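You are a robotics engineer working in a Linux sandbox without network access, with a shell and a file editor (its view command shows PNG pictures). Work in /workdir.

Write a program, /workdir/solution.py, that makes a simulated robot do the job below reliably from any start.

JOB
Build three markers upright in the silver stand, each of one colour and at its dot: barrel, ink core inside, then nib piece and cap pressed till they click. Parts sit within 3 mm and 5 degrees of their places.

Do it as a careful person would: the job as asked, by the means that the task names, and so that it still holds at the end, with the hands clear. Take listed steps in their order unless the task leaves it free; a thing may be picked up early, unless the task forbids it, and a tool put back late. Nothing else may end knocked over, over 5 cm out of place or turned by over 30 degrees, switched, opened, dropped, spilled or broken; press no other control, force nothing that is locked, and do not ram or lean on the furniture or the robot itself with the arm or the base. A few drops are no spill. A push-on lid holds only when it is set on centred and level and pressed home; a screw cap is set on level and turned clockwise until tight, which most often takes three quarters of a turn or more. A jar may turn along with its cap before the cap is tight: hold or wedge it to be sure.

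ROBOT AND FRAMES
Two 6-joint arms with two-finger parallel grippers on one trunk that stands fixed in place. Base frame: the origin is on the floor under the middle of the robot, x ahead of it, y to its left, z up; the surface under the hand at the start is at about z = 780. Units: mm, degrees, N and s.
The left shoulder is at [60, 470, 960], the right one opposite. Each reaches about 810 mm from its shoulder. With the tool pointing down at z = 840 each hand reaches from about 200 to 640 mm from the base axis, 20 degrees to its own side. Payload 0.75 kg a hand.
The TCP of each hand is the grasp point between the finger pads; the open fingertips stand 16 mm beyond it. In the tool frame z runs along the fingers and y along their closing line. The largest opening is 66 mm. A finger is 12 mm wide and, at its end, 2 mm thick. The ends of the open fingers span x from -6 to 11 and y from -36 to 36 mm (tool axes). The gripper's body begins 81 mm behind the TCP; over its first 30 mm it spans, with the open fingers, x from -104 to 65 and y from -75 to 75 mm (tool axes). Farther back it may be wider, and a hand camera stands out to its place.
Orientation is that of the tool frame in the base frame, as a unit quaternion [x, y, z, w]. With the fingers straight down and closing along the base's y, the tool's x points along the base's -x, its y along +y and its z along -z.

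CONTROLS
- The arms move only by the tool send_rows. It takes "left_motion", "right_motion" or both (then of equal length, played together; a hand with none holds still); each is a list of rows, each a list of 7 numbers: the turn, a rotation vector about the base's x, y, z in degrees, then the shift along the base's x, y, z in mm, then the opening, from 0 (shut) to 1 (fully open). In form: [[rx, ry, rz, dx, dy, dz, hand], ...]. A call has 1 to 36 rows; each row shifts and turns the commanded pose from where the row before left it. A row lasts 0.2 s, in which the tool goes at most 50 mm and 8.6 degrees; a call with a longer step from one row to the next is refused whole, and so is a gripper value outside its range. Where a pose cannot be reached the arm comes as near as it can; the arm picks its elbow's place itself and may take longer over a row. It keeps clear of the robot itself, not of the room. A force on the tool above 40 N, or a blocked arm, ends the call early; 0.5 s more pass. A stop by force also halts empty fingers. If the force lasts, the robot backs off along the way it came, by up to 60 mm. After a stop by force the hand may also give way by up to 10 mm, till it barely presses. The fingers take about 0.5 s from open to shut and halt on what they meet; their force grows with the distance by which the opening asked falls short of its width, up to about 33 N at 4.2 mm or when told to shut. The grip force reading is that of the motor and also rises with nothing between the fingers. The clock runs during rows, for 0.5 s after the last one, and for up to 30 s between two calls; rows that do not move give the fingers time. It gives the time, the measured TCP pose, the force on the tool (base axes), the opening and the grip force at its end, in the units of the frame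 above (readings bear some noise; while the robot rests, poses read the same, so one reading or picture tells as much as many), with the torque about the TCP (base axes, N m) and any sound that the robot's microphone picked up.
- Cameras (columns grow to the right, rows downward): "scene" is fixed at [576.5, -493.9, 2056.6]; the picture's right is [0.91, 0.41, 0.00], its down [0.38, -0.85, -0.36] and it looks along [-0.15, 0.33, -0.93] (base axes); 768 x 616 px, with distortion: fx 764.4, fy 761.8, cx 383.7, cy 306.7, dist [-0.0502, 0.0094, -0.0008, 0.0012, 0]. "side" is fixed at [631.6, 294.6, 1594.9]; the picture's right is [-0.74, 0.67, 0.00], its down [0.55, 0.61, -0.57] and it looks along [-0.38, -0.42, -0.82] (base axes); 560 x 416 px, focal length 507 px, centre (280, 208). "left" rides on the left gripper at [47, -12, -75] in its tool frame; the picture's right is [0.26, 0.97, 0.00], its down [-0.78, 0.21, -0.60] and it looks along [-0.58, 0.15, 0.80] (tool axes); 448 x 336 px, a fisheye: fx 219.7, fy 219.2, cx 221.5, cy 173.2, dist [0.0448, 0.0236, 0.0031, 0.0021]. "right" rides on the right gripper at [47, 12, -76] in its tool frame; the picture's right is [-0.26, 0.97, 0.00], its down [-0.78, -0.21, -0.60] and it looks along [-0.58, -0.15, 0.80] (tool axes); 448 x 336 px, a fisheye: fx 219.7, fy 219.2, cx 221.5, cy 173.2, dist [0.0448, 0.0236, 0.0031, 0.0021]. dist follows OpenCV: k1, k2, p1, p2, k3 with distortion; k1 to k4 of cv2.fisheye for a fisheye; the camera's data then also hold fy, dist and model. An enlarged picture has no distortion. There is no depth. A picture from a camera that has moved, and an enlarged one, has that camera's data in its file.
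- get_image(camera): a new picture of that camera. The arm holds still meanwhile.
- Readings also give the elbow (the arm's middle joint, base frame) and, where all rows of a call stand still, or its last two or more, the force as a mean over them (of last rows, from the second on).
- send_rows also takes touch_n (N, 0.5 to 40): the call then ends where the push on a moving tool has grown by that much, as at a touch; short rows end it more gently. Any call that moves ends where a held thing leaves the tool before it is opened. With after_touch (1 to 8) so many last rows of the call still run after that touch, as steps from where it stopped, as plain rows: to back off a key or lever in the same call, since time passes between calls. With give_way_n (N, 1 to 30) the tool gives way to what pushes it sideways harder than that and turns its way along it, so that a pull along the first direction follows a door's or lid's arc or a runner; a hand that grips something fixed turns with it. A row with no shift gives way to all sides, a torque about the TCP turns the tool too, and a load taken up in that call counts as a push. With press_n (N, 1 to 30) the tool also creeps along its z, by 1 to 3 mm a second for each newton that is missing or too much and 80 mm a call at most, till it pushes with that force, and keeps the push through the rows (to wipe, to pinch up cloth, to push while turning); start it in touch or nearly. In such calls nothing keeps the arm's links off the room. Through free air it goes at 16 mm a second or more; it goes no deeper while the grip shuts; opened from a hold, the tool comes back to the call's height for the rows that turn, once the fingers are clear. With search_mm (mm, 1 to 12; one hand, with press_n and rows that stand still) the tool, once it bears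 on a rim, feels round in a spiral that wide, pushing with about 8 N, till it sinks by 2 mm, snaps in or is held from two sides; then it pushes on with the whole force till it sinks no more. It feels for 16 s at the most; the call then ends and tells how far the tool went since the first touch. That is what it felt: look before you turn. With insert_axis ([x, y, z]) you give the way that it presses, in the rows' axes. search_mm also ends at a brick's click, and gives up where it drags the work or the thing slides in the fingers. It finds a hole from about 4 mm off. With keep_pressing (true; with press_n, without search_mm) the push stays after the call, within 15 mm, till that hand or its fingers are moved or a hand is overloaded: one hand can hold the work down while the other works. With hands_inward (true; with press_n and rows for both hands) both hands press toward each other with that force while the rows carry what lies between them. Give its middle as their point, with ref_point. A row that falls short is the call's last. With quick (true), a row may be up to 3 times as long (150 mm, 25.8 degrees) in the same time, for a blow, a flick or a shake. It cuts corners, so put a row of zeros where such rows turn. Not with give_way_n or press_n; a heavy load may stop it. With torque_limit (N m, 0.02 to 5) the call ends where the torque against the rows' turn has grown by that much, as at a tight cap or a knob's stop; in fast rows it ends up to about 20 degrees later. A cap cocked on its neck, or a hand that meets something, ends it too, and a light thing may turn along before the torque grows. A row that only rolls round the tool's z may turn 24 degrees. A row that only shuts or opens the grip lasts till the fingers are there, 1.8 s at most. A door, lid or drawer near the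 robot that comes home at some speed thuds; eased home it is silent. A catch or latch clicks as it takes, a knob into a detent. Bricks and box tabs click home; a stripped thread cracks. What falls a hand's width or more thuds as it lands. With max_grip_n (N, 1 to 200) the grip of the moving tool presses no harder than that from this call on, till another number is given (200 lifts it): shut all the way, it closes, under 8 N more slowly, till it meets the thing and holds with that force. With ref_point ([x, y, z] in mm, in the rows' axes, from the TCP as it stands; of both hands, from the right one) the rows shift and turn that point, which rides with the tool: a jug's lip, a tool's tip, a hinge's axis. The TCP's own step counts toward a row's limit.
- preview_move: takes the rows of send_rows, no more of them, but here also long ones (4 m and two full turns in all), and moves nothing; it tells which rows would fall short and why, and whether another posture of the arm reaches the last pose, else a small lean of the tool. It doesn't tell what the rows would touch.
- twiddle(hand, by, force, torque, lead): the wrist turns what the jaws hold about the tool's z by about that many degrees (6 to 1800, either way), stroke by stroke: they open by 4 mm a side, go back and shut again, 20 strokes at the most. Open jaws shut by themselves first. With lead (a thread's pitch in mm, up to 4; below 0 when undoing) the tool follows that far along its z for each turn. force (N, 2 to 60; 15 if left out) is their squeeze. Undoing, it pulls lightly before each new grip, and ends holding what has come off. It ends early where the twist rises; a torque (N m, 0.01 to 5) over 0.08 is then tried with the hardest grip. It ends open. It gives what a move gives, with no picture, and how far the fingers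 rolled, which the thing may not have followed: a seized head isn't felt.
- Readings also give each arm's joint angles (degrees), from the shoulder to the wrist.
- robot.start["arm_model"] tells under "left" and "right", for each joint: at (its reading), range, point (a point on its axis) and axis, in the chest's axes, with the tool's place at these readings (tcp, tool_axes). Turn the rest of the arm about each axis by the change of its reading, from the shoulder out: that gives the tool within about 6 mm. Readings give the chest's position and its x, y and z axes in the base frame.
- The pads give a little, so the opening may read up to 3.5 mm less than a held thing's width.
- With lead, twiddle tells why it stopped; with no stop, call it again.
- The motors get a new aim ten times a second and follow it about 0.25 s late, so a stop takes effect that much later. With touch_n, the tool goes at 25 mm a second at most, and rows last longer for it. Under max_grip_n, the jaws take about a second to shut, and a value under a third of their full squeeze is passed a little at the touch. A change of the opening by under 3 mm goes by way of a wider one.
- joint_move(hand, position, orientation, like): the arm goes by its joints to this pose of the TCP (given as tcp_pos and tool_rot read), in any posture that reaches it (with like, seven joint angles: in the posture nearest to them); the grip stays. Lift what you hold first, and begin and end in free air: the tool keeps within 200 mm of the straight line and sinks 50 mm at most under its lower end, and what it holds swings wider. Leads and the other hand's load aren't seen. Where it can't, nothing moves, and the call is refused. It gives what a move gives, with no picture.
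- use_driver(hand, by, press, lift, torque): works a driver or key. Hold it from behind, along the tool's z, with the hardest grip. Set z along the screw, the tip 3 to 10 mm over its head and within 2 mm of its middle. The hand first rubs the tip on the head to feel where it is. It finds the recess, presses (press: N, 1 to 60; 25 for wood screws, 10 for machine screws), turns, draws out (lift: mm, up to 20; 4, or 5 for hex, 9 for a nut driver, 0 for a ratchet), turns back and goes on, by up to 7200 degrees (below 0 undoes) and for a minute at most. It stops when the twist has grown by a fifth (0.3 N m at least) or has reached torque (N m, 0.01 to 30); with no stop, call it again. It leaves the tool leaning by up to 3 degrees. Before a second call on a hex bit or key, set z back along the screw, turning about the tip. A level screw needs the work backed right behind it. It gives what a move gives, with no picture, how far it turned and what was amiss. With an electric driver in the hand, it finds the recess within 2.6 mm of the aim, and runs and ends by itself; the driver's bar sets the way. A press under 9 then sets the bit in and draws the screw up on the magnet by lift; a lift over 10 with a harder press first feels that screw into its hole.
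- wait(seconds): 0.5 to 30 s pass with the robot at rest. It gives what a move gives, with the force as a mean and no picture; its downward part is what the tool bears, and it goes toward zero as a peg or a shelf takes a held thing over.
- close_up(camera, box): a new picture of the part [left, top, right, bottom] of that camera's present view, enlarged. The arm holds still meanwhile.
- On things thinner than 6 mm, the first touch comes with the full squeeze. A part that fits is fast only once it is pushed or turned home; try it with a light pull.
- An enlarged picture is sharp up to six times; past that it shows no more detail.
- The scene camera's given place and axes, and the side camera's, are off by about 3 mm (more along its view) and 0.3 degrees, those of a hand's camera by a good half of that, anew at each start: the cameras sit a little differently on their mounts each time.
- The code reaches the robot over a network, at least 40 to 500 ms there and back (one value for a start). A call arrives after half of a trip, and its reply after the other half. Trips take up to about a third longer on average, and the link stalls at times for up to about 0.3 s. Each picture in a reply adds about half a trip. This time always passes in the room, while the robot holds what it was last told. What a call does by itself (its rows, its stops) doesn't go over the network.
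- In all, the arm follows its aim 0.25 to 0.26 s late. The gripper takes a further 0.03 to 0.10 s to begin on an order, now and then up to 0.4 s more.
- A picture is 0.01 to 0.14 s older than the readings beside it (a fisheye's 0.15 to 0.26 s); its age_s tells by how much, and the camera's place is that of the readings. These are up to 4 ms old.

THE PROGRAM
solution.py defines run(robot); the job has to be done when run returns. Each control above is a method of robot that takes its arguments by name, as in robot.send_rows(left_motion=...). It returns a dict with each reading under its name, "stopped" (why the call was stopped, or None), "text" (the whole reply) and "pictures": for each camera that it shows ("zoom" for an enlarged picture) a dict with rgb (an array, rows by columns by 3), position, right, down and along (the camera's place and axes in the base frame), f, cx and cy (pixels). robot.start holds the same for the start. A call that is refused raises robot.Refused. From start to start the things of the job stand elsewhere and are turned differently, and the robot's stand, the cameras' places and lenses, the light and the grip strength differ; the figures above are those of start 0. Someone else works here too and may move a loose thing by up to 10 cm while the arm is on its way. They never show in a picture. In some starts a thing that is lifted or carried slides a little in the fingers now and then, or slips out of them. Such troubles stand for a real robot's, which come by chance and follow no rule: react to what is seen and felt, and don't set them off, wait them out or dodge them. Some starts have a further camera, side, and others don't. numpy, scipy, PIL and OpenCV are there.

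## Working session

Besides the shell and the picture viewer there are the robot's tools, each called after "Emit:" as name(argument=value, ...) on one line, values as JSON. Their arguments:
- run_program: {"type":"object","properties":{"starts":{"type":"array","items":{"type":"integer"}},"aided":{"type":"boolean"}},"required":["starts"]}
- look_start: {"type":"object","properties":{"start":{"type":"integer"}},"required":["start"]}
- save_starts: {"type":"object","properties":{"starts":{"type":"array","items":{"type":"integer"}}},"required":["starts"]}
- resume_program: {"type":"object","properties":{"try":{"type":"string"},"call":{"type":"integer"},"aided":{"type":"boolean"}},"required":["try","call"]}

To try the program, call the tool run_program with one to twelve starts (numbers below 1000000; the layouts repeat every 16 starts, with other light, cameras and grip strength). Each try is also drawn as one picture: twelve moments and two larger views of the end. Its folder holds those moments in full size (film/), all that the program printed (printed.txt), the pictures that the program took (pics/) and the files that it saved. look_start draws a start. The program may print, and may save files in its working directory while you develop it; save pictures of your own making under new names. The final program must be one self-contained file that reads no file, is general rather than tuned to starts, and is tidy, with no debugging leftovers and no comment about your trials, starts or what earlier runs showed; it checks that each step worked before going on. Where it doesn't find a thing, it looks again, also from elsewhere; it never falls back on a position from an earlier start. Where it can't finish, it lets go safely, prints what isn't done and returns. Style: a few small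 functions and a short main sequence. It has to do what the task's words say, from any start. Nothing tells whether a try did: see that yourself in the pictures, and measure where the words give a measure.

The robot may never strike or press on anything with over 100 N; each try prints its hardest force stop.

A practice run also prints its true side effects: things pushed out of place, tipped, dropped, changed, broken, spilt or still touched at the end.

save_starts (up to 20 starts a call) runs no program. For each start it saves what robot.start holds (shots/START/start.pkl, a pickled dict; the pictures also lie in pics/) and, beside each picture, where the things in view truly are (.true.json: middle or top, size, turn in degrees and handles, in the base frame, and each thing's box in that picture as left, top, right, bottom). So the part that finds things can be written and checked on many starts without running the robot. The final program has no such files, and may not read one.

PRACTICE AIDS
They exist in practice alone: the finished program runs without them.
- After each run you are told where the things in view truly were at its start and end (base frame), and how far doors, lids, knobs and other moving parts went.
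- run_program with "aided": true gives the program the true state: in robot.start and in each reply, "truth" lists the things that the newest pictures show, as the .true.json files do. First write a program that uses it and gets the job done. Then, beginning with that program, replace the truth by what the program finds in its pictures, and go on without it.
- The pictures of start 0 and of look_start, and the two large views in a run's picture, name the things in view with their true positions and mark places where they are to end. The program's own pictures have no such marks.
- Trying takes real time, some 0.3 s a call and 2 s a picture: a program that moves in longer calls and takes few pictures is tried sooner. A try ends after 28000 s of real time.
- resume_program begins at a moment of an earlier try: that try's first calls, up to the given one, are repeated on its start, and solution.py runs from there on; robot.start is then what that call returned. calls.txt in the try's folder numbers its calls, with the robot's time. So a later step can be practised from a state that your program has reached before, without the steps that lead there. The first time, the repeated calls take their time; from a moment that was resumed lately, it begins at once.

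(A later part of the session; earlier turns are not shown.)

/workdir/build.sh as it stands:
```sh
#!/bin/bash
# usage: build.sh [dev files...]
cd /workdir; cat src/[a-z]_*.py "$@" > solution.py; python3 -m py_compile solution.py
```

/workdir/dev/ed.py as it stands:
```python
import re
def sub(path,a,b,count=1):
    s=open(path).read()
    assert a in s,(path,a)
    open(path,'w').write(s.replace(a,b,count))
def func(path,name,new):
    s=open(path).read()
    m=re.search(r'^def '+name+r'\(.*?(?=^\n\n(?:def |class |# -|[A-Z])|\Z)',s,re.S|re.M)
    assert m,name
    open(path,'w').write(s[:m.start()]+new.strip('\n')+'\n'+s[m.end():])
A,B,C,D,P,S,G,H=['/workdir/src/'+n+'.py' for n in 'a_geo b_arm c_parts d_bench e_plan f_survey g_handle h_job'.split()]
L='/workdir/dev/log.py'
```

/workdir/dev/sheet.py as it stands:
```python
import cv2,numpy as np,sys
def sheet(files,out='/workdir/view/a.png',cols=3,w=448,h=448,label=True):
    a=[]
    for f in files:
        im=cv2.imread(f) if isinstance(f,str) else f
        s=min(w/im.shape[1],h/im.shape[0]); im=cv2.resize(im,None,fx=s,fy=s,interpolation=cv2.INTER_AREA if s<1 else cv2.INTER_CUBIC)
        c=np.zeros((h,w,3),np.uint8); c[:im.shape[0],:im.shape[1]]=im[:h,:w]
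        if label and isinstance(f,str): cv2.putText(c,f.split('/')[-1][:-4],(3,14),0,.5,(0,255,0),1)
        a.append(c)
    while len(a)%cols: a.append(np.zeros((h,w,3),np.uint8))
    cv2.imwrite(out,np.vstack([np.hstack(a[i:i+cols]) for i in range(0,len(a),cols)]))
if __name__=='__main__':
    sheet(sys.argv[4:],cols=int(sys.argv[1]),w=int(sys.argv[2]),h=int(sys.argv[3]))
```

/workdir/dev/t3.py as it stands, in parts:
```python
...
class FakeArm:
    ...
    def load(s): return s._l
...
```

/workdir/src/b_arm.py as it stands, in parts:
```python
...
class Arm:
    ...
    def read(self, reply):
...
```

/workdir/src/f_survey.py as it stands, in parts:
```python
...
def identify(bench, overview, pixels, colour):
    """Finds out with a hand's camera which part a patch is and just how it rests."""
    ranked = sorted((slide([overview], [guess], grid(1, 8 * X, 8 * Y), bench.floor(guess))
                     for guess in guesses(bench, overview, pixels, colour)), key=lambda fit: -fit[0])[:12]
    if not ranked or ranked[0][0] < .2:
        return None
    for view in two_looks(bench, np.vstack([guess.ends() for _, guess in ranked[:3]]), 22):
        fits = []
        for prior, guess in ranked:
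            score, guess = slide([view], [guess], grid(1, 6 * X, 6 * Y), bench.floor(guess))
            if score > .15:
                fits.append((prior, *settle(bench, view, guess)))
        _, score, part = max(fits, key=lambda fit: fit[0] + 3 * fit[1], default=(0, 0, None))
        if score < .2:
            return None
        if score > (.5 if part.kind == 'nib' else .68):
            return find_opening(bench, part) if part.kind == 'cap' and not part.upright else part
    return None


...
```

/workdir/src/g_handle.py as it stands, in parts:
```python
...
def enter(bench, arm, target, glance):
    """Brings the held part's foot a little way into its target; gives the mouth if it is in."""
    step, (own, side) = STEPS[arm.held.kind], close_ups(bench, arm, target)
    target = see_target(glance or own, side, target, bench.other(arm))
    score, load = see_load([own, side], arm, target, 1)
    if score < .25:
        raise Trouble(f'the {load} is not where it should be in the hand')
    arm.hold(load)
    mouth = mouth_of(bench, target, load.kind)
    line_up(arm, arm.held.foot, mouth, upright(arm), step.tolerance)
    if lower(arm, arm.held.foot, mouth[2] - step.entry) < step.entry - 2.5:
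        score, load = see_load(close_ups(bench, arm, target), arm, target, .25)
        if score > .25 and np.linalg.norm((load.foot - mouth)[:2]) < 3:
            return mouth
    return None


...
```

Emit:
run_program(starts=[110,120,107], aided=true)

```text
start 110: the program ran to its end; ended at 843 s after 362 calls; force stops 0; side effects: none; picture: runs/039_start110/film.png
truly, at the start (base frame, mm): red marker barrel middle [505.0, 170.0, 841.0], turned -90.0 degrees; red ink core middle [505.0, -222.0, 830.0], turned -90.0 degrees; purple marker barrel middle [505.0, 222.0, 841.0], turned -90.0 degrees; purple ink core middle [505.0, -118.0, 830.0], turned -90.0 degrees; blue marker barrel middle [505.0, 118.0, 841.0], turned -90.0 degrees; blue ink core middle [505.0, -170.0, 830.0], turned -90.0 degrees; red nib piece middle [375.0, 273.0, 798.0], turned 95.0 degrees; red marker cap middle [401.0, -57.0, 808.0], turned -42.0 degrees; purple nib piece middle [412.0, 63.0, 809.0], turned 11.0 degrees; purple marker cap middle [341.0, -139.0, 798.0], turned 33.0 degrees; blue nib piece middle [446.0, 160.0, 809.0], turned -58.0 degrees; blue marker cap middle [432.0, -205.0, 808.0], turned -148.0 degrees; marker stand middle [465.0, 0.0, 808.0], turned -90.0 degrees; marker parts board middle [450.0, 0.0, 796.0], turned -90.0 degrees; dark green fine tip cap middle [659.0, 222.0, 787.0], turned 54.0 degrees; stamp scrubber middle [625.0, 440.0, 786.0], turned -88.0 degrees
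truly, at the end (base frame, mm): red marker barrel middle [473.0, 55.0, 847.0], turned -120.0 degrees; red ink core middle [473.0, 54.0, 848.0], turned -12.0 degrees; purple marker barrel middle [473.0, 0.0, 847.0], turned -100.0 degrees; purple ink core middle [474.0, -1.0, 848.0], turned -112.0 degrees; blue marker barrel middle [473.0, -55.0, 847.0], turned -25.0 degrees; blue ink core middle [473.0, -56.0, 848.0], turned -80.0 degrees; red nib piece middle [473.0, 55.0, 907.0], turned 137.0 degrees; red marker cap middle [473.0, 55.0, 919.0], turned -52.0 degrees; purple nib piece middle [473.0, 0.0, 907.0], turned -27.0 degrees; purple marker cap middle [473.0, 0.0, 919.0], turned 75.0 degrees; blue nib piece middle [473.0, -55.0, 907.0], turned 50.0 degrees; blue marker cap middle [473.0, -55.0, 919.0], turned -98.0 degrees; spray button middle [630.0, 575.0, 892.0], slid to -0.0 (shut 0.0, open 6.0); stamp cleaner spray middle [630.0, 575.0, 830.0], turned -90.0 degrees
truly, parts that move: spray button slides from 0 (shut) to 6 (open) mm: -0 at the start, -0 to -0 on the way, -0 at the end
248 114 843 1458

start 120: the program ran to its end; ended at 1014 s after 367 calls; force stops 0; side effects: none; picture: runs/039_start120/film.png
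truly, at the start (base frame, mm): red marker barrel middle [555.0, 220.0, 841.0], turned -90.0 degrees; red ink core middle [555.0, -172.0, 830.0], turned -90.0 degrees; purple marker barrel middle [555.0, 272.0, 841.0], turned -90.0 degrees; purple ink core middle [555.0, -68.0, 830.0], turned -90.0 degrees; blue marker barrel middle [555.0, 168.0, 841.0], turned -90.0 degrees; blue ink core middle [555.0, -120.0, 830.0], turned -90.0 degrees; red nib piece middle [373.0, 236.0, 798.0], turned 166.0 degrees; red marker cap middle [408.0, -3.0, 808.0], turned 79.0 degrees; purple nib piece middle [464.0, 121.0, 809.0], turned 158.0 degrees; purple marker cap middle [385.0, -141.0, 798.0], turned -102.0 degrees; blue nib piece middle [416.0, 190.0, 809.0], turned -155.0 degrees; blue marker cap middle [446.0, -181.0, 808.0], turned -143.0 degrees; marker stand middle [515.0, 50.0, 808.0], turned -90.0 degrees; marker parts board middle [500.0, 50.0, 796.0], turned -90.0 degrees
truly, at the end (base frame, mm): red marker barrel middle [523.0, 105.0, 847.0], turned -106.0 degrees; red ink core middle [524.0, 104.0, 848.0], turned -149.0 degrees; purple marker barrel middle [523.0, 50.0, 847.0], turned -118.0 degrees; purple ink core middle [523.0, 50.0, 848.0], turned -62.0 degrees; blue marker barrel middle [523.0, -5.0, 847.0], turned -43.0 degrees; blue ink core middle [523.0, -4.0, 848.0], turned -58.0 degrees; red nib piece middle [523.0, 105.0, 907.0], turned 109.0 degrees; red marker cap middle [523.0, 105.0, 919.0], turned 92.0 degrees; purple nib piece middle [523.0, 50.0, 907.0], turned 124.0 degrees; purple marker cap middle [523.0, 50.0, 919.0], turned 138.0 degrees; blue nib piece middle [523.0, -5.0, 907.0], turned 115.0 degrees; blue marker cap middle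 [523.0, -5.0, 919.0], turned -179.0 degrees; spray button middle [680.0, 625.0, 892.0], slid to -0.0 (shut 0.0, open 6.0)
truly, parts that move: spray button slides from 0 (shut) to 6 (open) mm: -0 at the start, -0 to -0 on the way, -0 at the end
252 115 1014 1658

start 107: the program ran to its end; ended at 1068 s after 394 calls; force stops 0; side effects: none; picture: runs/039_start107/film.png
truly, at the start (base frame, mm): red marker barrel middle [455.0, 20.0, 841.0], turned -90.0 degrees; red ink core middle [455.0, -372.0, 830.0], turned -90.0 degrees; purple marker barrel middle [455.0, 72.0, 841.0], turned -90.0 degrees; purple ink core middle [455.0, -268.0, 830.0], turned -90.0 degrees; blue marker barrel middle [455.0, -32.0, 841.0], turned -90.0 degrees; blue ink core middle [455.0, -320.0, 830.0], turned -90.0 degrees; red nib piece middle [302.0, 75.0, 809.0], turned -53.0 degrees; red marker cap middle [316.0, -226.0, 808.0], turned 148.0 degrees; purple nib piece middle [307.0, -121.0, 809.0], turned 82.0 degrees; purple marker cap middle [282.0, -296.0, 787.0], turned -90.0 degrees; blue nib piece middle [321.0, 41.0, 809.0], turned -147.0 degrees; blue marker cap middle [366.0, -420.0, 787.0], turned -5.0 degrees; marker stand middle [415.0, -150.0, 808.0], turned -90.0 degrees; marker parts board middle [400.0, -150.0, 796.0], turned -90.0 degrees; dark green fine tip cap middle [609.0, 72.0, 787.0], turned 54.0 degrees; dark green marker middle [671.0, 28.0, 787.0], turned -126.0 degrees
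truly, at the end (base frame, mm): red marker barrel middle [423.0, -95.0, 847.0], turned -124.0 degrees; red ink core middle [423.0, -94.0, 848.0], turned -63.0 degrees; purple marker barrel middle [423.0, -150.0, 847.0], turned -158.0 degrees; purple ink core middle [424.0, -150.0, 848.0], turned -80.0 degrees; blue marker barrel middle [423.0, -205.0, 847.0], turned -107.0 degrees; blue ink core middle [422.0, -205.0, 848.0], turned -76.0 degrees; red nib piece middle [423.0, -95.0, 907.0], turned -72.0 degrees; red marker cap middle [423.0, -95.0, 919.0], turned 148.0 degrees; purple nib piece middle [423.0, -150.0, 907.0], turned 72.0 degrees; purple marker cap middle [423.0, -150.0, 919.0], turned 65.0 degrees; blue nib piece middle [423.0, -205.0, 907.0], turned -178.0 degrees; blue marker cap middle [423.0, -205.0, 919.0], turned 17.0 degrees; gift box lid middle [575.0, 590.0, 816.0], turned -84.0 degrees; spray button middle [580.0, 425.0, 892.0], slid to -0.0 (shut 0.0, open 6.0); gift box middle [575.0, 590.0, 800.0], turned -84.0 degrees; stamp cleaner spray middle [580.0, 425.0, 830.0], turned -90.0 degrees
truly, parts that move: spray button slides from 0 (shut) to 6 (open) mm: -0 at the start, -0 to -0 on the way, -0 at the end
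275 119 1068 1755
```

```bash
cd /workdir && python3 dev/brief.py 039
```

```text
== 039_start107
 cal left res [.09, .1, .05, .14, .16, .09, .12] shift [-3, 2, 3]
 cal right res [.17, .11, .13, .05, .11, .06, .27] shift [-1, 2, -2]
 ids end shades [127. 132. 136.] 196.5 cap~1.0 end shades [72.92 75. 77.] 180.0 cap~1.0 core1.0 core1.0 core1.0 cap1.0 barrel.97 nib.85 None barrel.99 barrel.99 nib.84 nib.83 , missing []
 78 t223 R c0.3 blue barrel g23 s.92 u1 l-0.8 gap11.7 | m.96/2/2 u4 l1.0 k.96 in ok.99/3.
 103 t291 R c0.7 red barrel g30 s.96 u1 l-1.8 gap11.7 | m.98/2/2 u9 l1.4 k.97 in ok.99/3.
 133 t370 R c2.5 purple barrel g45 s.91 u1 l-1.4 gap11.8 | m.98/2/0 u4 l1.9 k.98 in ok1.00/3.
 159 t441 R c0.0 blue core g0 s1.00 u1 l0.1 gap7.2 | m1.00/1/2 u3 l-0.0 k.99 in ok.01/26.
 182 t503 R c0.0 purple core g0 s1.00 u1 l-0.3 gap7.1 | m.93/0/3 u1 l0.6 k.97 in ok.05/22.
 202 t556 R c0.1 red core g15 s1.00 u1 l-0.1 gap7.1 | m1.00/2/4 u2 l-0.4 k.99 in ok.01/30.
 223 t613 R c0.0 purple nib g0 s.79 u1 l0.7 gap8.3 | m.85/1/1 u1 l1.0 k.81 in snap p2 ok.80/4.
 245 t668 R c0.1 blue nib g15 s.67 u1 l1.2 gap8.2 | m.85/1/2 u3 l2.7 NO m.85/1/1 u1 l1.0 k.77 in snap p3 ok.88/5.
 276 t748 R c0.2 red nib g23 s.75 u2 l0.5 gap8.5 | m.89/1/2 u2 l3.1 NO m.88/2/1 u1 l2.5 NO m.88/1/0 u1 l1.9 k.97 in snap ok.97/4.
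 310 t834 R c0.1 red cap g7 s.93 u2 l1.3 l-0.3 gap12.8 | m1.00/2/1 u1 l-2.1 k.94 in snap p3 ok.99/2.
 335 t899 R c8.5 blue cap~ g53 s1.00 u2 l2.6 l2.6 l2.5 gap12.6 | m.95/1/4 u3 l-2.2 k.94 in snap p3 ok1.00/4.
 365 t977 R c9.9 purple cap~ g68 s.99 u4 l0.8 gap13.0 | m.76/3/1 u1 l-1.0 k.63 in snap p2 ok.63/2.
== 039_start110
 cal left res [.3, .1, .18, .2, .2, .12, .12] shift [8, 4, -1]
 cal right res [.19, .19, .11, .23, .15, .18, .14] shift [5, 4, 1]
 ids cap1.0 cap1.0 core1.0 cap.77 core1.0 core1.0 barrel.98 barrel.97 barrel.98 nib.93 nib.89 nib.94 , missing []
 69 t173 L c0.2 red barrel g23 s.95 u2 l0.6 gap11.8 | m.96/1/3 u2 l1.6 k.92 in ok.98/4.
 90 t218 L c0.8 purple barrel g30 s.95 u1 l0.2 gap11.8 | m.97/1/3 u2 l2.6 k.98 in ok.99/4.
 113 t273 L c2.6 blue barrel g45 s.95 u1 l2.4 l1.6 l1.6 gap12.3 | m.96/2/2 u4 l1.4 k.95 in ok.97/3.
 140 t336 R c0.4 blue core g23 s1.00 u1 l-0.6 gap7.3 | m1.00/2/1 u1 l1.3 k.98 in ok.05/32.
 160 t384 R c1.0 purple core g38 s1.00 u1 l-0.6 gap6.9 | m1.00/1/2 u1 l-1.5 k.99 in ok.03/18.
 180 t431 R c2.2 red core g45 s1.00 u1 l-0.3 gap7.0 | m1.00/2/1 u2 l-0.3 k1.00 in ok.02/32.
 203 t486 L c0.9 purple nib g30 s.90 u2 l1.5 l1.3 l1.1 gap8.3 | m.92/1/3 u3 l-0.2 k.91 in snap p3 ok.93/5.
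 231 t546 L c0.9 red nib g23 s.78 u1 l0.2 gap8.4 | m.91/2/1 u1 l-1.6 k.69 NO m.90/2/1 u1 l-1.4 k.91 in snap p2 ok.91/5.
 261 t609 L c2.3 blue nib g45 s.94 u2 l-2.2 gap8.4 | m.81/0/3 u1 l-0.4 k.51 in snap p2 ok.88/4.
 285 t666 L c0.4 red cap g30 s1.00 u1 l-1.0 gap12.7 | m1.00/1/2 u2 l-0.3 k.98 in snap p3 ok1.00/4.
 309 t717 R c0.6 blue cap g23 s.54 u2 l0.3 gap12.8 | m.97/1/2 u4 l-4.1 k.87 in snap p2 ok1.00/3.
 335 t776 L c1.3 purple cap g38 s.99 u1 l-1.1 gap12.7 | m.98/1/1 u2 l0.0 k.98 in snap p4 ok.96/3.
== 039_start120
 cal left res [.15, .13, .1, .05, .08, .09, .11] shift [-2, -2, 0]
 cal right res [.12, .11, .14, .1, .11, .14, .14] shift [-4, -3, 0]
 ids cap1.0 cap1.0 cap.98 core1.0 core1.0 core1.0 barrel.99 barrel.97 barrel.97 nib.88 nib.81 nib.91 , missing []
 69 t201 L c0.2 red barrel g23 s.94 u1 l0.3 gap11.5 | m.95/1/2 u4 l0.3 k.90 in ok1.00/3.
 91 t255 L c0.9 purple barrel g30 s.97 u1 l-1.4 gap12.0 | m.86/2/3 u5 l3.2 k.94 in ok.97/4.
 117 t324 L c2.2 blue barrel g45 s.96 u1 l-0.5 gap12.2 | m.84/3/2 u1 l2.9 k.89 in ok.98/5.
 139 t386 R c1.4 blue core g38 s1.00 u1 l1.9 l1.7 l1.7 gap7.2 | m1.00/0/2 u4 l2.7 k1.00 in ok.03/20.
 164 t456 R c3.2 purple core g53 s1.00 u1 l-0.2 gap7.1 | m.98/1/2 u1 l2.8 k1.00 in ok.05/2.
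 186 t520 R c6.7 red core g60 s1.00 u1 l1.2 l0.7 gap7.3 | m.99/1/2 u2 l-4.0 k.98 in ok.06/6.
 210 t588 L c1.0 red nib g23 s.86 u3 l0.3 gap8.7 | m.85/1/2 u2 l-1.3 k.86 in snap p2 ok.91/5.
 235 t657 L c1.1 purple nib g30 s.84 u1 l-0.6 gap8.3 | m.90/1/2 u4 l-1.4 k.60 in snap ok.79/5.
 258 t720 L c2.5 blue nib g45 s.90 u2 l-0.6 gap8.1 | m.80/0/2 u2 l-1.5 k.67 in snap p2 ok.85/5.
 282 t785 L c0.3 red cap g23 s.89 u1 l1.4 l-0.2 gap13.0 | m.98/2/2 u2 l-2.1 k.94 NO m.95/1/1 u2 l-0.6 k.93 in snap p4 ok1.00/4.
 317 t868 R c2.1 blue cap g38 s.95 u1 l0.6 gap12.8 | m1.00/2/2 u2 l0.8 k.92 in snap p2 ok1.00/3.
 340 t930 R c3.9 purple cap g53 s.91 u3 l0.7 gap12.4 | m.99/1/1 u1 l0.5 k.98 in snap p2 ok.98/5.
```

```bash
cd /workdir && grep -h -B9 'entered None' runs/039_start110/log.txt runs/039_start120/log.txt runs/038_start3/log.txt | grep -E 'fit|line_up|lower|check' | sed 's/  */ /g; s/\[ /[/g' | cut -c1-190; grep -h -E 'pick 0\.5|m0 0\.5' runs/039_start110/log.txt | cut -c1-60; grep -h ' id ' runs/039_start110/log.txt | grep ' 0.77' | cut -c1-60
```

```text
[243 t583 r1023] fit 043 m1 0.96 red barrel foot [479.39 59.12 797.34] lean [-0.15 0.15] moved [-0.06 0.05 0.2 ] TRUE [473.0, 55.0, 847.0] tilt 0
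[243 t583 r1023] fit 043 m1 0.91 red nib foot [478.78 58.44 917.34] lean [-0.86 0.89] moved [0.25 0.02 0.36] TRUE [472.0, 55.0, 936.0] tilt 1
[244 t586 r1027] line_up 1 calls; off [0.97 -0.34 7.14] q [44.59 34.59 64.77 1.81 59.78 -3.07]
[245 t588 r1030] lower 1 calls; left -1.6 at [478.8 61.39 890.74] push 0.0
[247 t588 r1034] fit 044 m0 0.69 red nib foot [477.26 62.21 889.46] lean [3.82 -3.75] moved [-0.27 0.08 -0.35] TRUE [472.0, 57.0, 908.0] tilt 2
[247 t588 r1034] check score 0.69 in-hand change [1.96 -0.65 0.65] twist [0.65 3.9 -0.25]
[295 t824 r1359] fit 051 m1 0.87 red marker foot [521.5 100.71 797.11] lean [0.35 -0.48] moved [0.2 -0.27 -0.19] TRUE [523.0, 105.0, 847.0] tilt 0
[295 t824 r1359] fit 051 m1 0.98 red cap foot [526.38 101.62 947. ] lean [1.65 -1.99] moved [-0.39 -0.29 -0.07] TRUE [527.0, 106.0, 965.0] tilt 0
[297 t831 r1367] line_up 2 calls; off [0.05 -0.74 10.06] q [38.89 31.81 67.54 -1.59 56.2 -4.39]
[298 t834 r1372] lower 1 calls; left -2.1 at [520.28 100.96 907.04] push -1.7
[300 t834 r1377] fit 052 m0 0.94 red cap foot [519.78 102.04 905.13] lean [1.22 -1.12] moved [1.02 0.47 0.05] TRUE [520.0, 107.0, 923.0] tilt 1
[300 t834 r1377] check score 0.94 in-hand change [1.73 0.52 1.33] twist [-0.05 0.1 0.02]
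[248 t598 r678] fit 044 m1 0.96 blue barrel foot [471.81 -54.64 797.51] lean [0.25 0.03] moved [-0.23 0.07 0.13] TRUE [473.0, -55.0, 847.0] tilt 0
[248 t598 r678] fit 044 m1 0.87 blue nib foot [473.24 -56.09 919.97] lean [-0.99 0.15] moved [-0.12 -0.02 0.29] TRUE [474.0, -57.0, 939.0] tilt 0
[249 t601 r681] line_up 1 calls; off [0.46 0.36 4.47] q [57.9 42.63 59.52 -29.92 41.7 42.7 ]
[250 t603 r684] lower 1 calls; left 0.4 at [472.36 -53.21 892.88] push 1.7
[252 t603 r686] fit 045 m0 0.65 blue nib foot [470.72 -51.72 889.34] lean [2.27 -1.77] moved [-0.07 1.15 -1.56] TRUE [472.0, -53.0, 908.0] tilt 2
[252 t603 r686] check score 0.65 in-hand change [3.98 0.46 1.14] twist [0.04 1.89 -0.04]
[279 t656 r1152]    fit 050 m0 0.51 blue nib foot [477.57 -5
[312 t730 r1287]    fit 056 pick 0.54 blue cap foot [ 439.48
[52 t138 r228]    fit 005 id 0.77 blue cap foot [ 438.3  -19
```

```bash
cd /workdir && python3 dev/sheet.py 2 672 336 runs/039_start110/o044_m0.jpg runs/038_start3/o045_m0.jpg runs/039_start110/o050_m0.jpg runs/039_start120/o052_m0.jpg runs/039_start110/o056_pick.jpg runs/039_start110/o005_id.jpg
```

```text
(no output)
```

View /workdir/view/a.png

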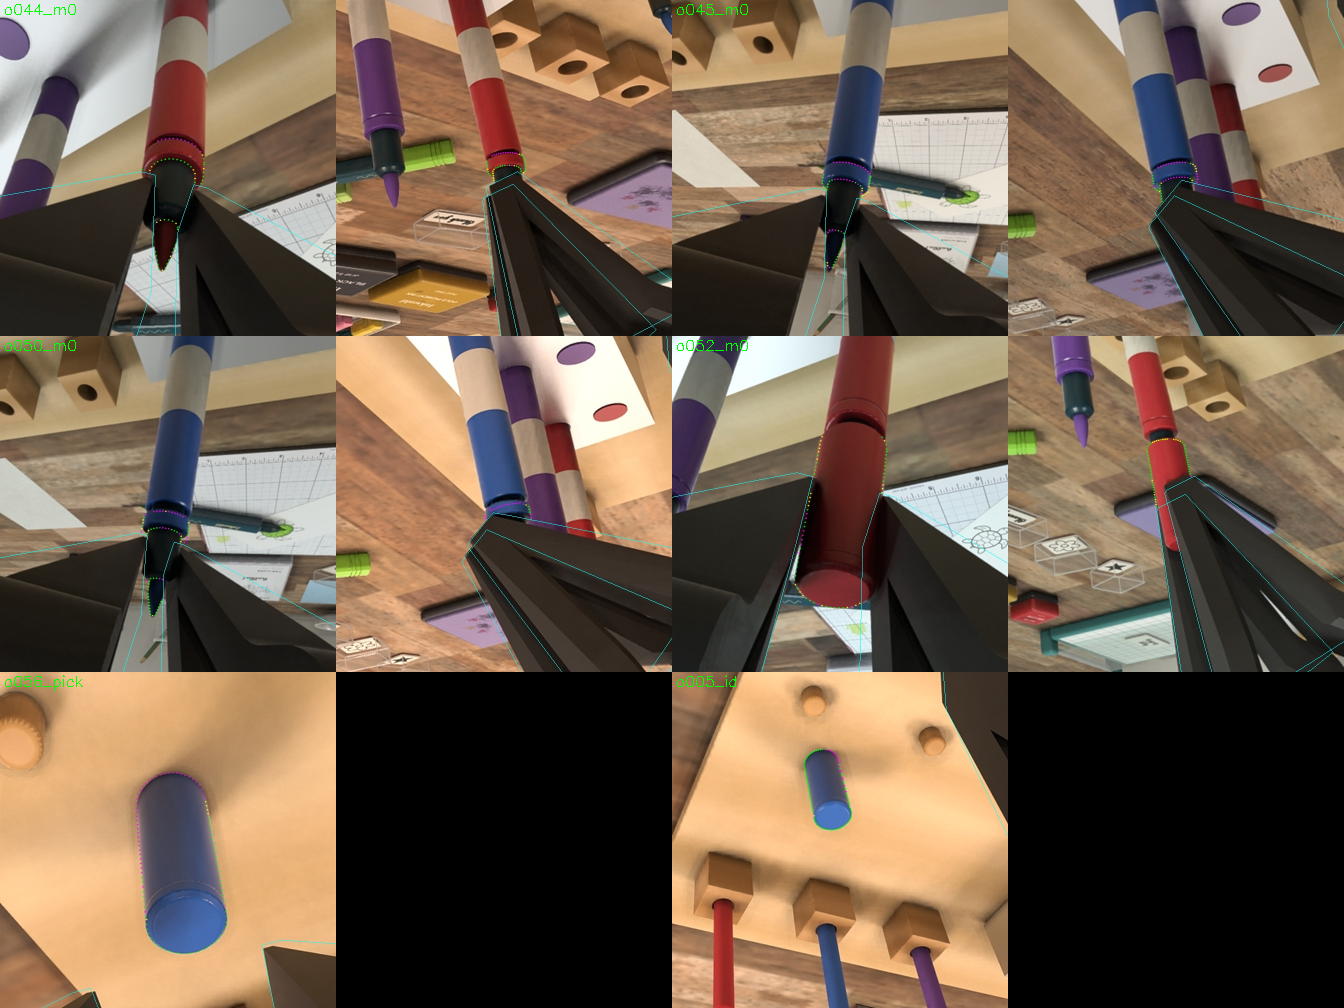

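```bash
cd /workdir && cat > /tmp/e.py <<'EOF'
exec(open('dev/ed.py').read())
sub(G,'''        if score > .25 and np.linalg.norm((load.foot - mouth)[:2]) < 3:''','''        if score > .25 and np.linalg.norm((load.foot - mouth)[:2]) < 4.5 and load.foot[2] < mouth[2] - 1:''')
sub(S,"(.5 if part.kind == 'nib' else .68)","(.5 if part.kind == 'nib' else .63)")
EOF
python3 /tmp/e.py && ./build.sh dev/log.py
```

```text
(no output)
```

Emit:
run_program(starts=[208,209,210,212,213,223], aided=true)

```text
start 208: the program ran to its end; ended at 889 s after 386 calls; force stops 0; side effects: none; picture: runs/040_start208/film.png
truly, at the start (base frame, mm): red marker barrel middle [505.0, 20.0, 841.0], turned -90.0 degrees; red ink core middle [505.0, -372.0, 830.0], turned -90.0 degrees; purple marker barrel middle [505.0, 72.0, 841.0], turned -90.0 degrees; purple ink core middle [505.0, -268.0, 830.0], turned -90.0 degrees; blue marker barrel middle [505.0, -32.0, 841.0], turned -90.0 degrees; blue ink core middle [505.0, -320.0, 830.0], turned -90.0 degrees; red nib piece middle [428.0, 149.0, 786.0], turned -151.0 degrees; red marker cap middle [397.0, -227.0, 808.0], turned -134.0 degrees; purple nib piece middle [387.0, -55.0, 809.0], turned -56.0 degrees; purple marker cap middle [371.0, -313.0, 808.0], turned 104.0 degrees; blue nib piece middle [393.0, -6.0, 809.0], turned 152.0 degrees; blue marker cap middle [416.0, -443.0, 798.0], turned 62.0 degrees; marker stand middle [465.0, -150.0, 808.0], turned -90.0 degrees; marker parts board middle [450.0, -150.0, 796.0], turned -90.0 degrees; dark green fine tip cap middle [659.0, 72.0, 787.0], turned 54.0 degrees; light green marker middle [676.0, -246.0, 790.0], turned 157.0 degrees
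truly, at the end (base frame, mm): red marker barrel middle [473.0, -95.0, 847.0], turned -131.0 degrees; red ink core middle [473.0, -95.0, 848.0], turned -60.0 degrees; purple marker barrel middle [473.0, -150.0, 847.0], turned -150.0 degrees; purple ink core middle [473.0, -150.0, 848.0], turned -70.0 degrees; blue marker barrel middle [473.0, -205.0, 847.0], turned -129.0 degrees; blue ink core middle [474.0, -205.0, 848.0], turned -72.0 degrees; red nib piece middle [473.0, -95.0, 907.0], turned -10.0 degrees; red marker cap middle [473.0, -95.0, 919.0], turned -164.0 degrees; purple nib piece middle [473.0, -150.0, 907.0], turned -66.0 degrees; purple marker cap middle [473.0, -150.0, 919.0], turned 111.0 degrees; blue nib piece middle [473.0, -205.0, 907.0], turned 112.0 degrees; blue marker cap middle [473.0, -205.0, 919.0], turned 107.0 degrees; gift box lid middle [625.0, 590.0, 816.0], turned -84.0 degrees; spray button middle [630.0, 425.0, 892.0], slid to -0.0 (shut 0.0, open 6.0); gift box middle [625.0, 590.0, 800.0], turned -84.0 degrees
truly, parts that move: spray button slides from 0 (shut) to 6 (open) mm: -0 at the start, -0 to -0 on the way, -0 at the end
273 113 889 1430

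start 209: the program ran to its end; ended at 1073 s after 454 calls; force stops 0; side effects: none; picture: runs/040_start209/film.png
truly, at the start (base frame, mm): red marker barrel middle [505.0, 20.0, 841.0], turned -90.0 degrees; red ink core middle [505.0, -372.0, 830.0], turned -90.0 degrees; purple marker barrel middle [505.0, 72.0, 841.0], turned -90.0 degrees; purple ink core middle [505.0, -268.0, 830.0], turned -90.0 degrees; blue marker barrel middle [505.0, -32.0, 841.0], turned -90.0 degrees; blue ink core middle [505.0, -320.0, 830.0], turned -90.0 degrees; red nib piece middle [364.0, 36.0, 809.0], turned 110.0 degrees; red marker cap middle [338.0, -257.0, 798.0], turned -112.0 degrees; purple nib piece middle [339.0, -21.0, 798.0], turned 135.0 degrees; purple marker cap middle [343.0, -290.0, 798.0], turned -20.0 degrees; blue nib piece middle [405.0, 20.0, 812.0], turned -90.0 degrees; blue marker cap middle [444.0, -394.0, 808.0], turned -3.0 degrees; marker stand middle [465.0, -150.0, 808.0], turned -90.0 degrees; marker parts board middle [450.0, -150.0, 796.0], turned -90.0 degrees; light green marker middle [676.0, -246.0, 790.0], turned 157.0 degrees; white card panel middle [648.0, -445.0, 780.0]
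truly, at the end (base frame, mm): red marker barrel middle [473.0, -95.0, 847.0], turned -132.0 degrees; red ink core middle [473.0, -94.0, 848.0], turned -60.0 degrees; purple marker barrel middle [473.0, -150.0, 847.0], turned -151.0 degrees; purple ink core middle [472.0, -150.0, 848.0], turned -72.0 degrees; blue marker barrel middle [473.0, -205.0, 847.0], turned -133.0 degrees; blue ink core middle [472.0, -205.0, 848.0], turned -79.0 degrees; red nib piece middle [473.0, -95.0, 907.0], turned 92.0 degrees; red marker cap middle [473.0, -95.0, 919.0], turned -32.0 degrees; purple nib piece middle [473.0, -150.0, 907.0], turned 115.0 degrees; purple marker cap middle [473.0, -150.0, 919.0], turned 16.0 degrees; blue nib piece middle [473.0, -205.0, 907.0], turned -109.0 degrees; blue marker cap middle [473.0, -205.0, 919.0], turned 16.0 degrees; gift box lid middle [625.0, 590.0, 816.0], turned -84.0 degrees; spray button middle [630.0, 425.0, 892.0], slid to -0.0 (shut 0.0, open 6.0); gift box middle [625.0, 590.0, 800.0], turned -84.0 degrees
truly, parts that move: spray button slides from 0 (shut) to 6 (open) mm: -0 at the start, -0 to -0 on the way, -0 at the end
325 129 1073 1711

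start 210: the program ran to its end; ended at 1325 s after 505 calls; force stops 0; side effects: none; picture: runs/040_start210/film.png
truly, at the start (base frame, mm): red marker barrel middle [455.0, 70.0, 841.0], turned -90.0 degrees; red ink core middle [455.0, -322.0, 830.0], turned -90.0 degrees; purple marker barrel middle [455.0, 122.0, 841.0], turned -90.0 degrees; purple ink core middle [455.0, -218.0, 830.0], turned -90.0 degrees; blue marker barrel middle [455.0, 18.0, 841.0], turned -90.0 degrees; blue ink core middle [455.0, -270.0, 830.0], turned -90.0 degrees; red nib piece middle [317.0, 96.0, 809.0], turned 65.0 degrees; red marker cap middle [325.0, -214.0, 808.0], turned -105.0 degrees; purple nib piece middle [293.0, 39.0, 798.0], turned 17.0 degrees; purple marker cap middle [358.0, -287.0, 808.0], turned -170.0 degrees; blue nib piece middle [355.0, 70.0, 812.0], turned -90.0 degrees; blue marker cap middle [319.0, -414.0, 798.0], turned 36.0 degrees; marker stand middle [415.0, -100.0, 808.0], turned -90.0 degrees; marker parts board middle [400.0, -100.0, 796.0], turned -90.0 degrees; dark green fine tip cap middle [609.0, 122.0, 787.0], turned 54.0 degrees; dark green marker middle [671.0, 78.0, 787.0], turned -126.0 degrees
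truly, at the end (base frame, mm): red marker barrel middle [423.0, -45.0, 847.0], turned -119.0 degrees; red ink core middle [422.0, -45.0, 848.0], turned -94.0 degrees; purple marker barrel middle [423.0, -100.0, 847.0], turned -152.0 degrees; purple ink core middle [423.0, -101.0, 848.0], turned -70.0 degrees; blue marker barrel middle [423.0, -155.0, 847.0], turned -73.0 degrees; blue ink core middle [424.0, -155.0, 848.0], turned -78.0 degrees; red nib piece middle [423.0, -45.0, 907.0], turned 47.0 degrees; red marker cap middle [423.0, -45.0, 919.0], turned -156.0 degrees; purple nib piece middle [423.0, -100.0, 907.0], turned 37.0 degrees; purple marker cap middle [423.0, -100.0, 919.0], turned 160.0 degrees; blue nib piece middle [423.0, -155.0, 907.0], turned -110.0 degrees; blue marker cap middle [423.0, -155.0, 919.0], turned 54.0 degrees; spray button middle [580.0, 475.0, 892.0], slid to -0.0 (shut 0.0, open 6.0); gift box lid middle [575.0, 640.0, 816.0], turned -84.0 degrees; gift box middle [575.0, 640.0, 800.0], turned -84.0 degrees; stamp cleaner spray middle [580.0, 475.0, 830.0], turned -90.0 degrees
truly, parts that move: spray button slides from 0 (shut) to 6 (open) mm: -0 at the start, -0 to -0 on the way, -0 at the end
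Trying again: the blue barrel does not go in.
353 152 1325 2086

start 212: the program ran to its end; ended at 1064 s after 447 calls; force stops 0; side effects: none; picture: runs/040_start212/film.png
truly, at the start (base frame, mm): red marker barrel middle [505.0, 120.0, 841.0], turned -90.0 degrees; red ink core middle [505.0, -272.0, 830.0], turned -90.0 degrees; purple marker barrel middle [505.0, 172.0, 841.0], turned -90.0 degrees; purple ink core middle [505.0, -168.0, 830.0], turned -90.0 degrees; blue marker barrel middle [505.0, 68.0, 841.0], turned -90.0 degrees; blue ink core middle [505.0, -220.0, 830.0], turned -90.0 degrees; red nib piece middle [364.0, 195.0, 809.0], turned -16.0 degrees; red marker cap middle [388.0, -114.0, 808.0], turned 32.0 degrees; purple nib piece middle [356.0, -8.0, 809.0], turned -166.0 degrees; purple marker cap middle [428.0, -193.0, 808.0], turned -51.0 degrees; blue nib piece middle [434.0, 112.0, 809.0], turned -122.0 degrees; blue marker cap middle [404.0, -330.0, 798.0], turned -131.0 degrees; marker stand middle [465.0, -50.0, 808.0], turned -90.0 degrees; marker parts board middle [450.0, -50.0, 796.0], turned -90.0 degrees; white card panel middle [648.0, -345.0, 780.0]; light green marker middle [676.0, -146.0, 790.0], turned 157.0 degrees
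truly, at the end (base frame, mm): red marker barrel middle [473.0, 5.0, 847.0], turned -119.0 degrees; red ink core middle [473.0, 5.0, 848.0], turned -104.0 degrees; purple marker barrel middle [473.0, -50.0, 847.0], turned -120.0 degrees; purple ink core middle [474.0, -49.0, 848.0], turned -100.0 degrees; blue marker barrel middle [473.0, -105.0, 847.0], turned -107.0 degrees; blue ink core middle [473.0, -105.0, 848.0], turned -81.0 degrees; red nib piece middle [473.0, 5.0, 907.0], turned -78.0 degrees; red marker cap middle [473.0, 5.0, 919.0], turned 33.0 degrees; purple nib piece middle [473.0, -50.0, 907.0], turned 173.0 degrees; purple marker cap middle [473.0, -50.0, 919.0], turned -85.0 degrees; blue nib piece middle [473.0, -105.0, 907.0], turned -93.0 degrees; blue marker cap middle [473.0, -105.0, 919.0], turned -160.0 degrees; spray button middle [630.0, 525.0, 892.0], slid to -0.0 (shut 0.0, open 6.0); stamp cleaner spray middle [630.0, 525.0, 830.0], turned -90.0 degrees; gift box lid middle [625.0, 690.0, 816.0], turned -84.0 degrees
truly, parts that move: spray button slides from 0 (shut) to 6 (open) mm: -0 at the start, -0 to -0 on the way, -0 at the end
Trying again: the blue barrel does not go in.
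307 140 1064 1655

start 213: the program ran to its end; ended at 903 s after 345 calls; force stops 0; side effects: none; picture: runs/040_start213/film.png
truly, at the start (base frame, mm): red marker barrel middle [455.0, 170.0, 841.0], turned -90.0 degrees; red ink core middle [455.0, -222.0, 830.0], turned -90.0 degrees; purple marker barrel middle [455.0, 222.0, 841.0], turned -90.0 degrees; purple ink core middle [455.0, -118.0, 830.0], turned -90.0 degrees; blue marker barrel middle [455.0, 118.0, 841.0], turned -90.0 degrees; blue ink core middle [455.0, -170.0, 830.0], turned -90.0 degrees; red nib piece middle [291.0, 283.0, 798.0], turned -52.0 degrees; red marker cap middle [278.0, -94.0, 798.0], turned 149.0 degrees; purple nib piece middle [305.0, 126.0, 809.0], turned 77.0 degrees; purple marker cap middle [395.0, -190.0, 808.0], turned -163.0 degrees; blue nib piece middle [268.0, 152.0, 798.0], turned -128.0 degrees; blue marker cap middle [283.0, -262.0, 798.0], turned 13.0 degrees; marker stand middle [415.0, 0.0, 808.0], turned -90.0 degrees; marker parts board middle [400.0, 0.0, 796.0], turned -90.0 degrees; light green marker middle [626.0, -96.0, 790.0], turned 157.0 degrees; dark green fine tip cap middle [609.0, 222.0, 787.0], turned 54.0 degrees
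truly, at the end (base frame, mm): red marker barrel middle [423.0, 55.0, 847.0], turned -110.0 degrees; red ink core middle [423.0, 55.0, 848.0], turned -94.0 degrees; purple marker barrel middle [423.0, 0.0, 847.0], turned -130.0 degrees; purple ink core middle [423.0, -1.0, 848.0], turned -99.0 degrees; blue marker barrel middle [423.0, -55.0, 847.0], turned -141.0 degrees; blue ink core middle [423.0, -54.0, 848.0], turned -81.0 degrees; red nib piece middle [423.0, 55.0, 907.0], turned -121.0 degrees; red marker cap middle [423.0, 55.0, 919.0], turned 167.0 degrees; purple nib piece middle [423.0, 0.0, 907.0], turned 33.0 degrees; purple marker cap middle [423.0, 0.0, 919.0], turned 167.0 degrees; blue nib piece middle [423.0, -55.0, 907.0], turned -149.0 degrees; blue marker cap middle [423.0, -55.0, 919.0], turned -36.0 degrees; stamp cleaner spray middle [580.0, 575.0, 830.0], turned -90.0 degrees; dotted embossing plate middle [575.0, -575.0, 783.0], turned -88.0 degrees; stamp scrubber middle [575.0, 440.0, 786.0], turned -88.0 degrees
truly, parts that move: spray button slides from 0 (shut) to 6 (open) mm: -0 at the start, -0 to -0 on the way, -0 at the end
238 107 903 1425

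start 223: the program ran to its end; ended at 870 s after 356 calls; force stops 0; side effects: none; picture: runs/040_start223/film.png
truly, at the start (base frame, mm): red marker barrel middle [505.0, 70.0, 841.0], turned -90.0 degrees; red ink core middle [505.0, -322.0, 830.0], turned -90.0 degrees; purple marker barrel middle [505.0, 122.0, 841.0], turned -90.0 degrees; purple ink core middle [505.0, -218.0, 830.0], turned -90.0 degrees; blue marker barrel middle [505.0, 18.0, 841.0], turned -90.0 degrees; blue ink core middle [505.0, -270.0, 830.0], turned -90.0 degrees; red nib piece middle [417.0, 161.0, 790.0], turned 58.0 degrees; red marker cap middle [381.0, -175.0, 808.0], turned -32.0 degrees; purple nib piece middle [434.0, 52.0, 809.0], turned 38.0 degrees; purple marker cap middle [328.0, -267.0, 798.0], turned -97.0 degrees; blue nib piece middle [393.0, 92.0, 809.0], turned 93.0 degrees; blue marker cap middle [391.0, -383.0, 798.0], turned -166.0 degrees; marker stand middle [465.0, -100.0, 808.0], turned -90.0 degrees; marker parts board middle [450.0, -100.0, 796.0], turned -90.0 degrees; light green marker middle [676.0, -196.0, 790.0], turned 157.0 degrees; dark green fine tip cap middle [659.0, 122.0, 787.0], turned 54.0 degrees
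truly, at the end (base frame, mm): red marker barrel middle [473.0, -45.0, 847.0], turned -119.0 degrees; red ink core middle [473.0, -45.0, 848.0], turned -37.0 degrees; purple marker barrel middle [473.0, -100.0, 847.0], turned -13.0 degrees; purple ink core middle [473.0, -101.0, 848.0], turned -80.0 degrees; blue marker barrel middle [473.0, -155.0, 847.0], turned -148.0 degrees; blue ink core middle [473.0, -155.0, 848.0], turned -76.0 degrees; red nib piece middle [473.0, -45.0, 907.0], turned 63.0 degrees; red marker cap middle [473.0, -45.0, 919.0], turned 26.0 degrees; purple nib piece middle [473.0, -100.0, 907.0], turned 27.0 degrees; purple marker cap middle [473.0, -100.0, 919.0], turned -27.0 degrees; blue nib piece middle [473.0, -155.0, 907.0], turned 12.0 degrees; blue marker cap middle [473.0, -155.0, 919.0], turned -105.0 degrees; spray button middle [630.0, 475.0, 892.0], slid to -0.0 (shut 0.0, open 6.0); gift box lid middle [625.0, 640.0, 816.0], turned -84.0 degrees
truly, parts that move: spray button slides from 0 (shut) to 6 (open) mm: -0 at the start, -0 to -0 on the way, -0 at the end
243 113 870 1401
```

```bash
cd /workdir && cp -r src old/src_040 && python3 dev/brief.py 040 | grep -E '==|NO|TROUBLE|UNSEAT|pop|None|cal |~| u[0-9][0-9]' | cut -c1-330
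```

```text
== 040_start208
 cal left res [.2, .1, .17, .07, .18, .21, .13] shift [-2, 1, 2]
 cal right res [.18, .19, .16, .17, .2, .26, .12] shift [-2, -5, 5]
 ids barrel.98 cap1.0 cap1.0 cap1.0 core1.0 core1.0 core1.0 nib.77 nib.74 barrel.99 barrel.98 nib~.78 , missing []
 124 t292 R c3.2 purple barrel g45 s.97 u1 l2.7 l1.8 l-0.3 gap11.8 | m.97/2/2 u2 l3.7 NO m.98/2/2 u4 l0.9 k.89 in ok.84/4.
 278 t634 L c16.3 red nib~ g75 s.81 u2 l1.3 l1.0 gap8.4 | m.74/1/5 u1 l-0.5 k.78 in snap p3 ok.91/3.
== 040_start209
 cal left res [.54, .17, .09, .14, .14, .16, .26] shift [4, -8, 9]
 cal right res [.13, .11, .12, .17, .11, .26, .11] shift [1, -1, -1]
 97 t257 R c1.3 red barrel g38 s.94 u1 l1.3 l-0.2 gap11.8 | m.95/2/1 u2 l4.8 NO m.94/1/2 u7 l1.2 k.98 in ok.97/3.
 135 t349 R c3.4 purple barrel g45 s.97 u2 l-1.6 gap11.7 | m.80/1/1 u2 l5.6 NO m.98/1/2 u2 l3.2 k.97 in ok1.00/3.
 326 t812 R c1.1 red cap g15 s.79 u1 l0.3 gap12.5 | m.99/1/3 u2 l-2.2 k.97 in snap pop p3 p9 UNSEATED m.90/2/0 u3 l0.5 k.92 in p7 p9 UNSEATED m.86/3/6 u2 l0.9 k.88 in p7 snap pop p10 UNSEATED m.50/2/9 u2 l-0.7 k.50 in snap p4 ok.89/7.
== 040_start210
 cal left res [.13, .09, .15, .11, .15, .11, .09] shift [7, 0, -2]
 cal right res [.16, .12, .18, .1, .16, .17, .36] shift [9, 4, 1]
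 70 t196 L c0.7 red barrel g30 s.94 u1 l1.5 l1.0 gap11.8 | m.93/2/1 u2 l4.2 NO m.87/2/1 u3 l3.8 NO m.93/2/1 u3 l4.5 NO m.93/2/2 u4 l5.0 NO m.93/2/2 u11 l2.0 k.94 in ok.98/4.
 143 t374 R c0.9 blue barrel g30 s.94 u3 l0.9 gap11.9 | m.56/8/8 u2 l9.5 NO m.61/8/2 u3 l8.4 NO m.57/8/3 u4 l12.6 NO m.60/8/1 u3 l12.2 NO m.59/8/1 u4 l11.1 NO m.57/8/1 u2 l12.0 NO TROUBLE in insert : the blue barrel does not go in l9.7 l9.6 put down
 253 t663 L c4.0 purple barrel g60 s.94 u2 l-1.0 gap12.0 | m.99/2/2 u2 l7.4 NO m.95/3/2 u3 l4.1 NO m.99/3/1 u3 l0.7 k.97 in ok.99/4.
== 040_start212
 cal left res [.18, .19, .23, .13, .14, .1, .13] shift [0, 5, -3]
 cal right res [.1, .12, .18, .11, .26, .14, .1] shift [-2, 8, 0]
 69 t186 L c0.4 red barrel g30 s.93 u2 l0.5 gap11.7 | m.95/1/5 u2 l8.1 NO m.98/1/3 u1 l5.3 NO m.97/1/1 u3 l-0.7 k.97 in ok.99/3.
 134 t331 L c4.7 blue barrel g53 s.93 u1 l0.0 gap12.2 | m.98/2/4 u3 l8.9 NO m.95/2/4 u2 l5.2 NO m.95/2/0 u2 l6.4 NO m.96/2/1 u2 l6.3 NO m.97/2/1 u3 l6.2 NO m.96/2/1 u2 l6.5 NO TROUBLE in insert : the blue barrel does not go in l5.6 l5.9 put down
== 040_start213
 cal left res [.1, .26, .11, .13, .12, .19, .11] shift [5, 2, 3]
 cal right res [.17, .24, .14, .12, .14, .15, .16] shift [-1, 6, 0]
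== 040_start223
 cal left res [.08, .09, .1, .13, .1, .14, .09] shift [-3, 3, 0]
 cal right res [.3, .12, .29, .18, .25, .12, .11] shift [11, 3, 4]
 ids cap1.0 cap1.0 cap1.0 core1.0 core1.0 core1.0 barrel.98 barrel.99 barrel.98 nib.78 nib~.76 nib.94 , missing []
 91 t226 R c1.9 blue barrel g38 s.96 u1 l-1.0 gap11.8 | m.75/2/2 u1 l3.6 NO m.74/2/1 u4 l1.5 k.88 in ok.98/3.
 260 t631 L c8.4 red nib~ g60 s.77 u1 l-0.2 gap8.3 | m.84/1/1 u2 l-1.7 k.72 in snap p2 ok.94/4.
```

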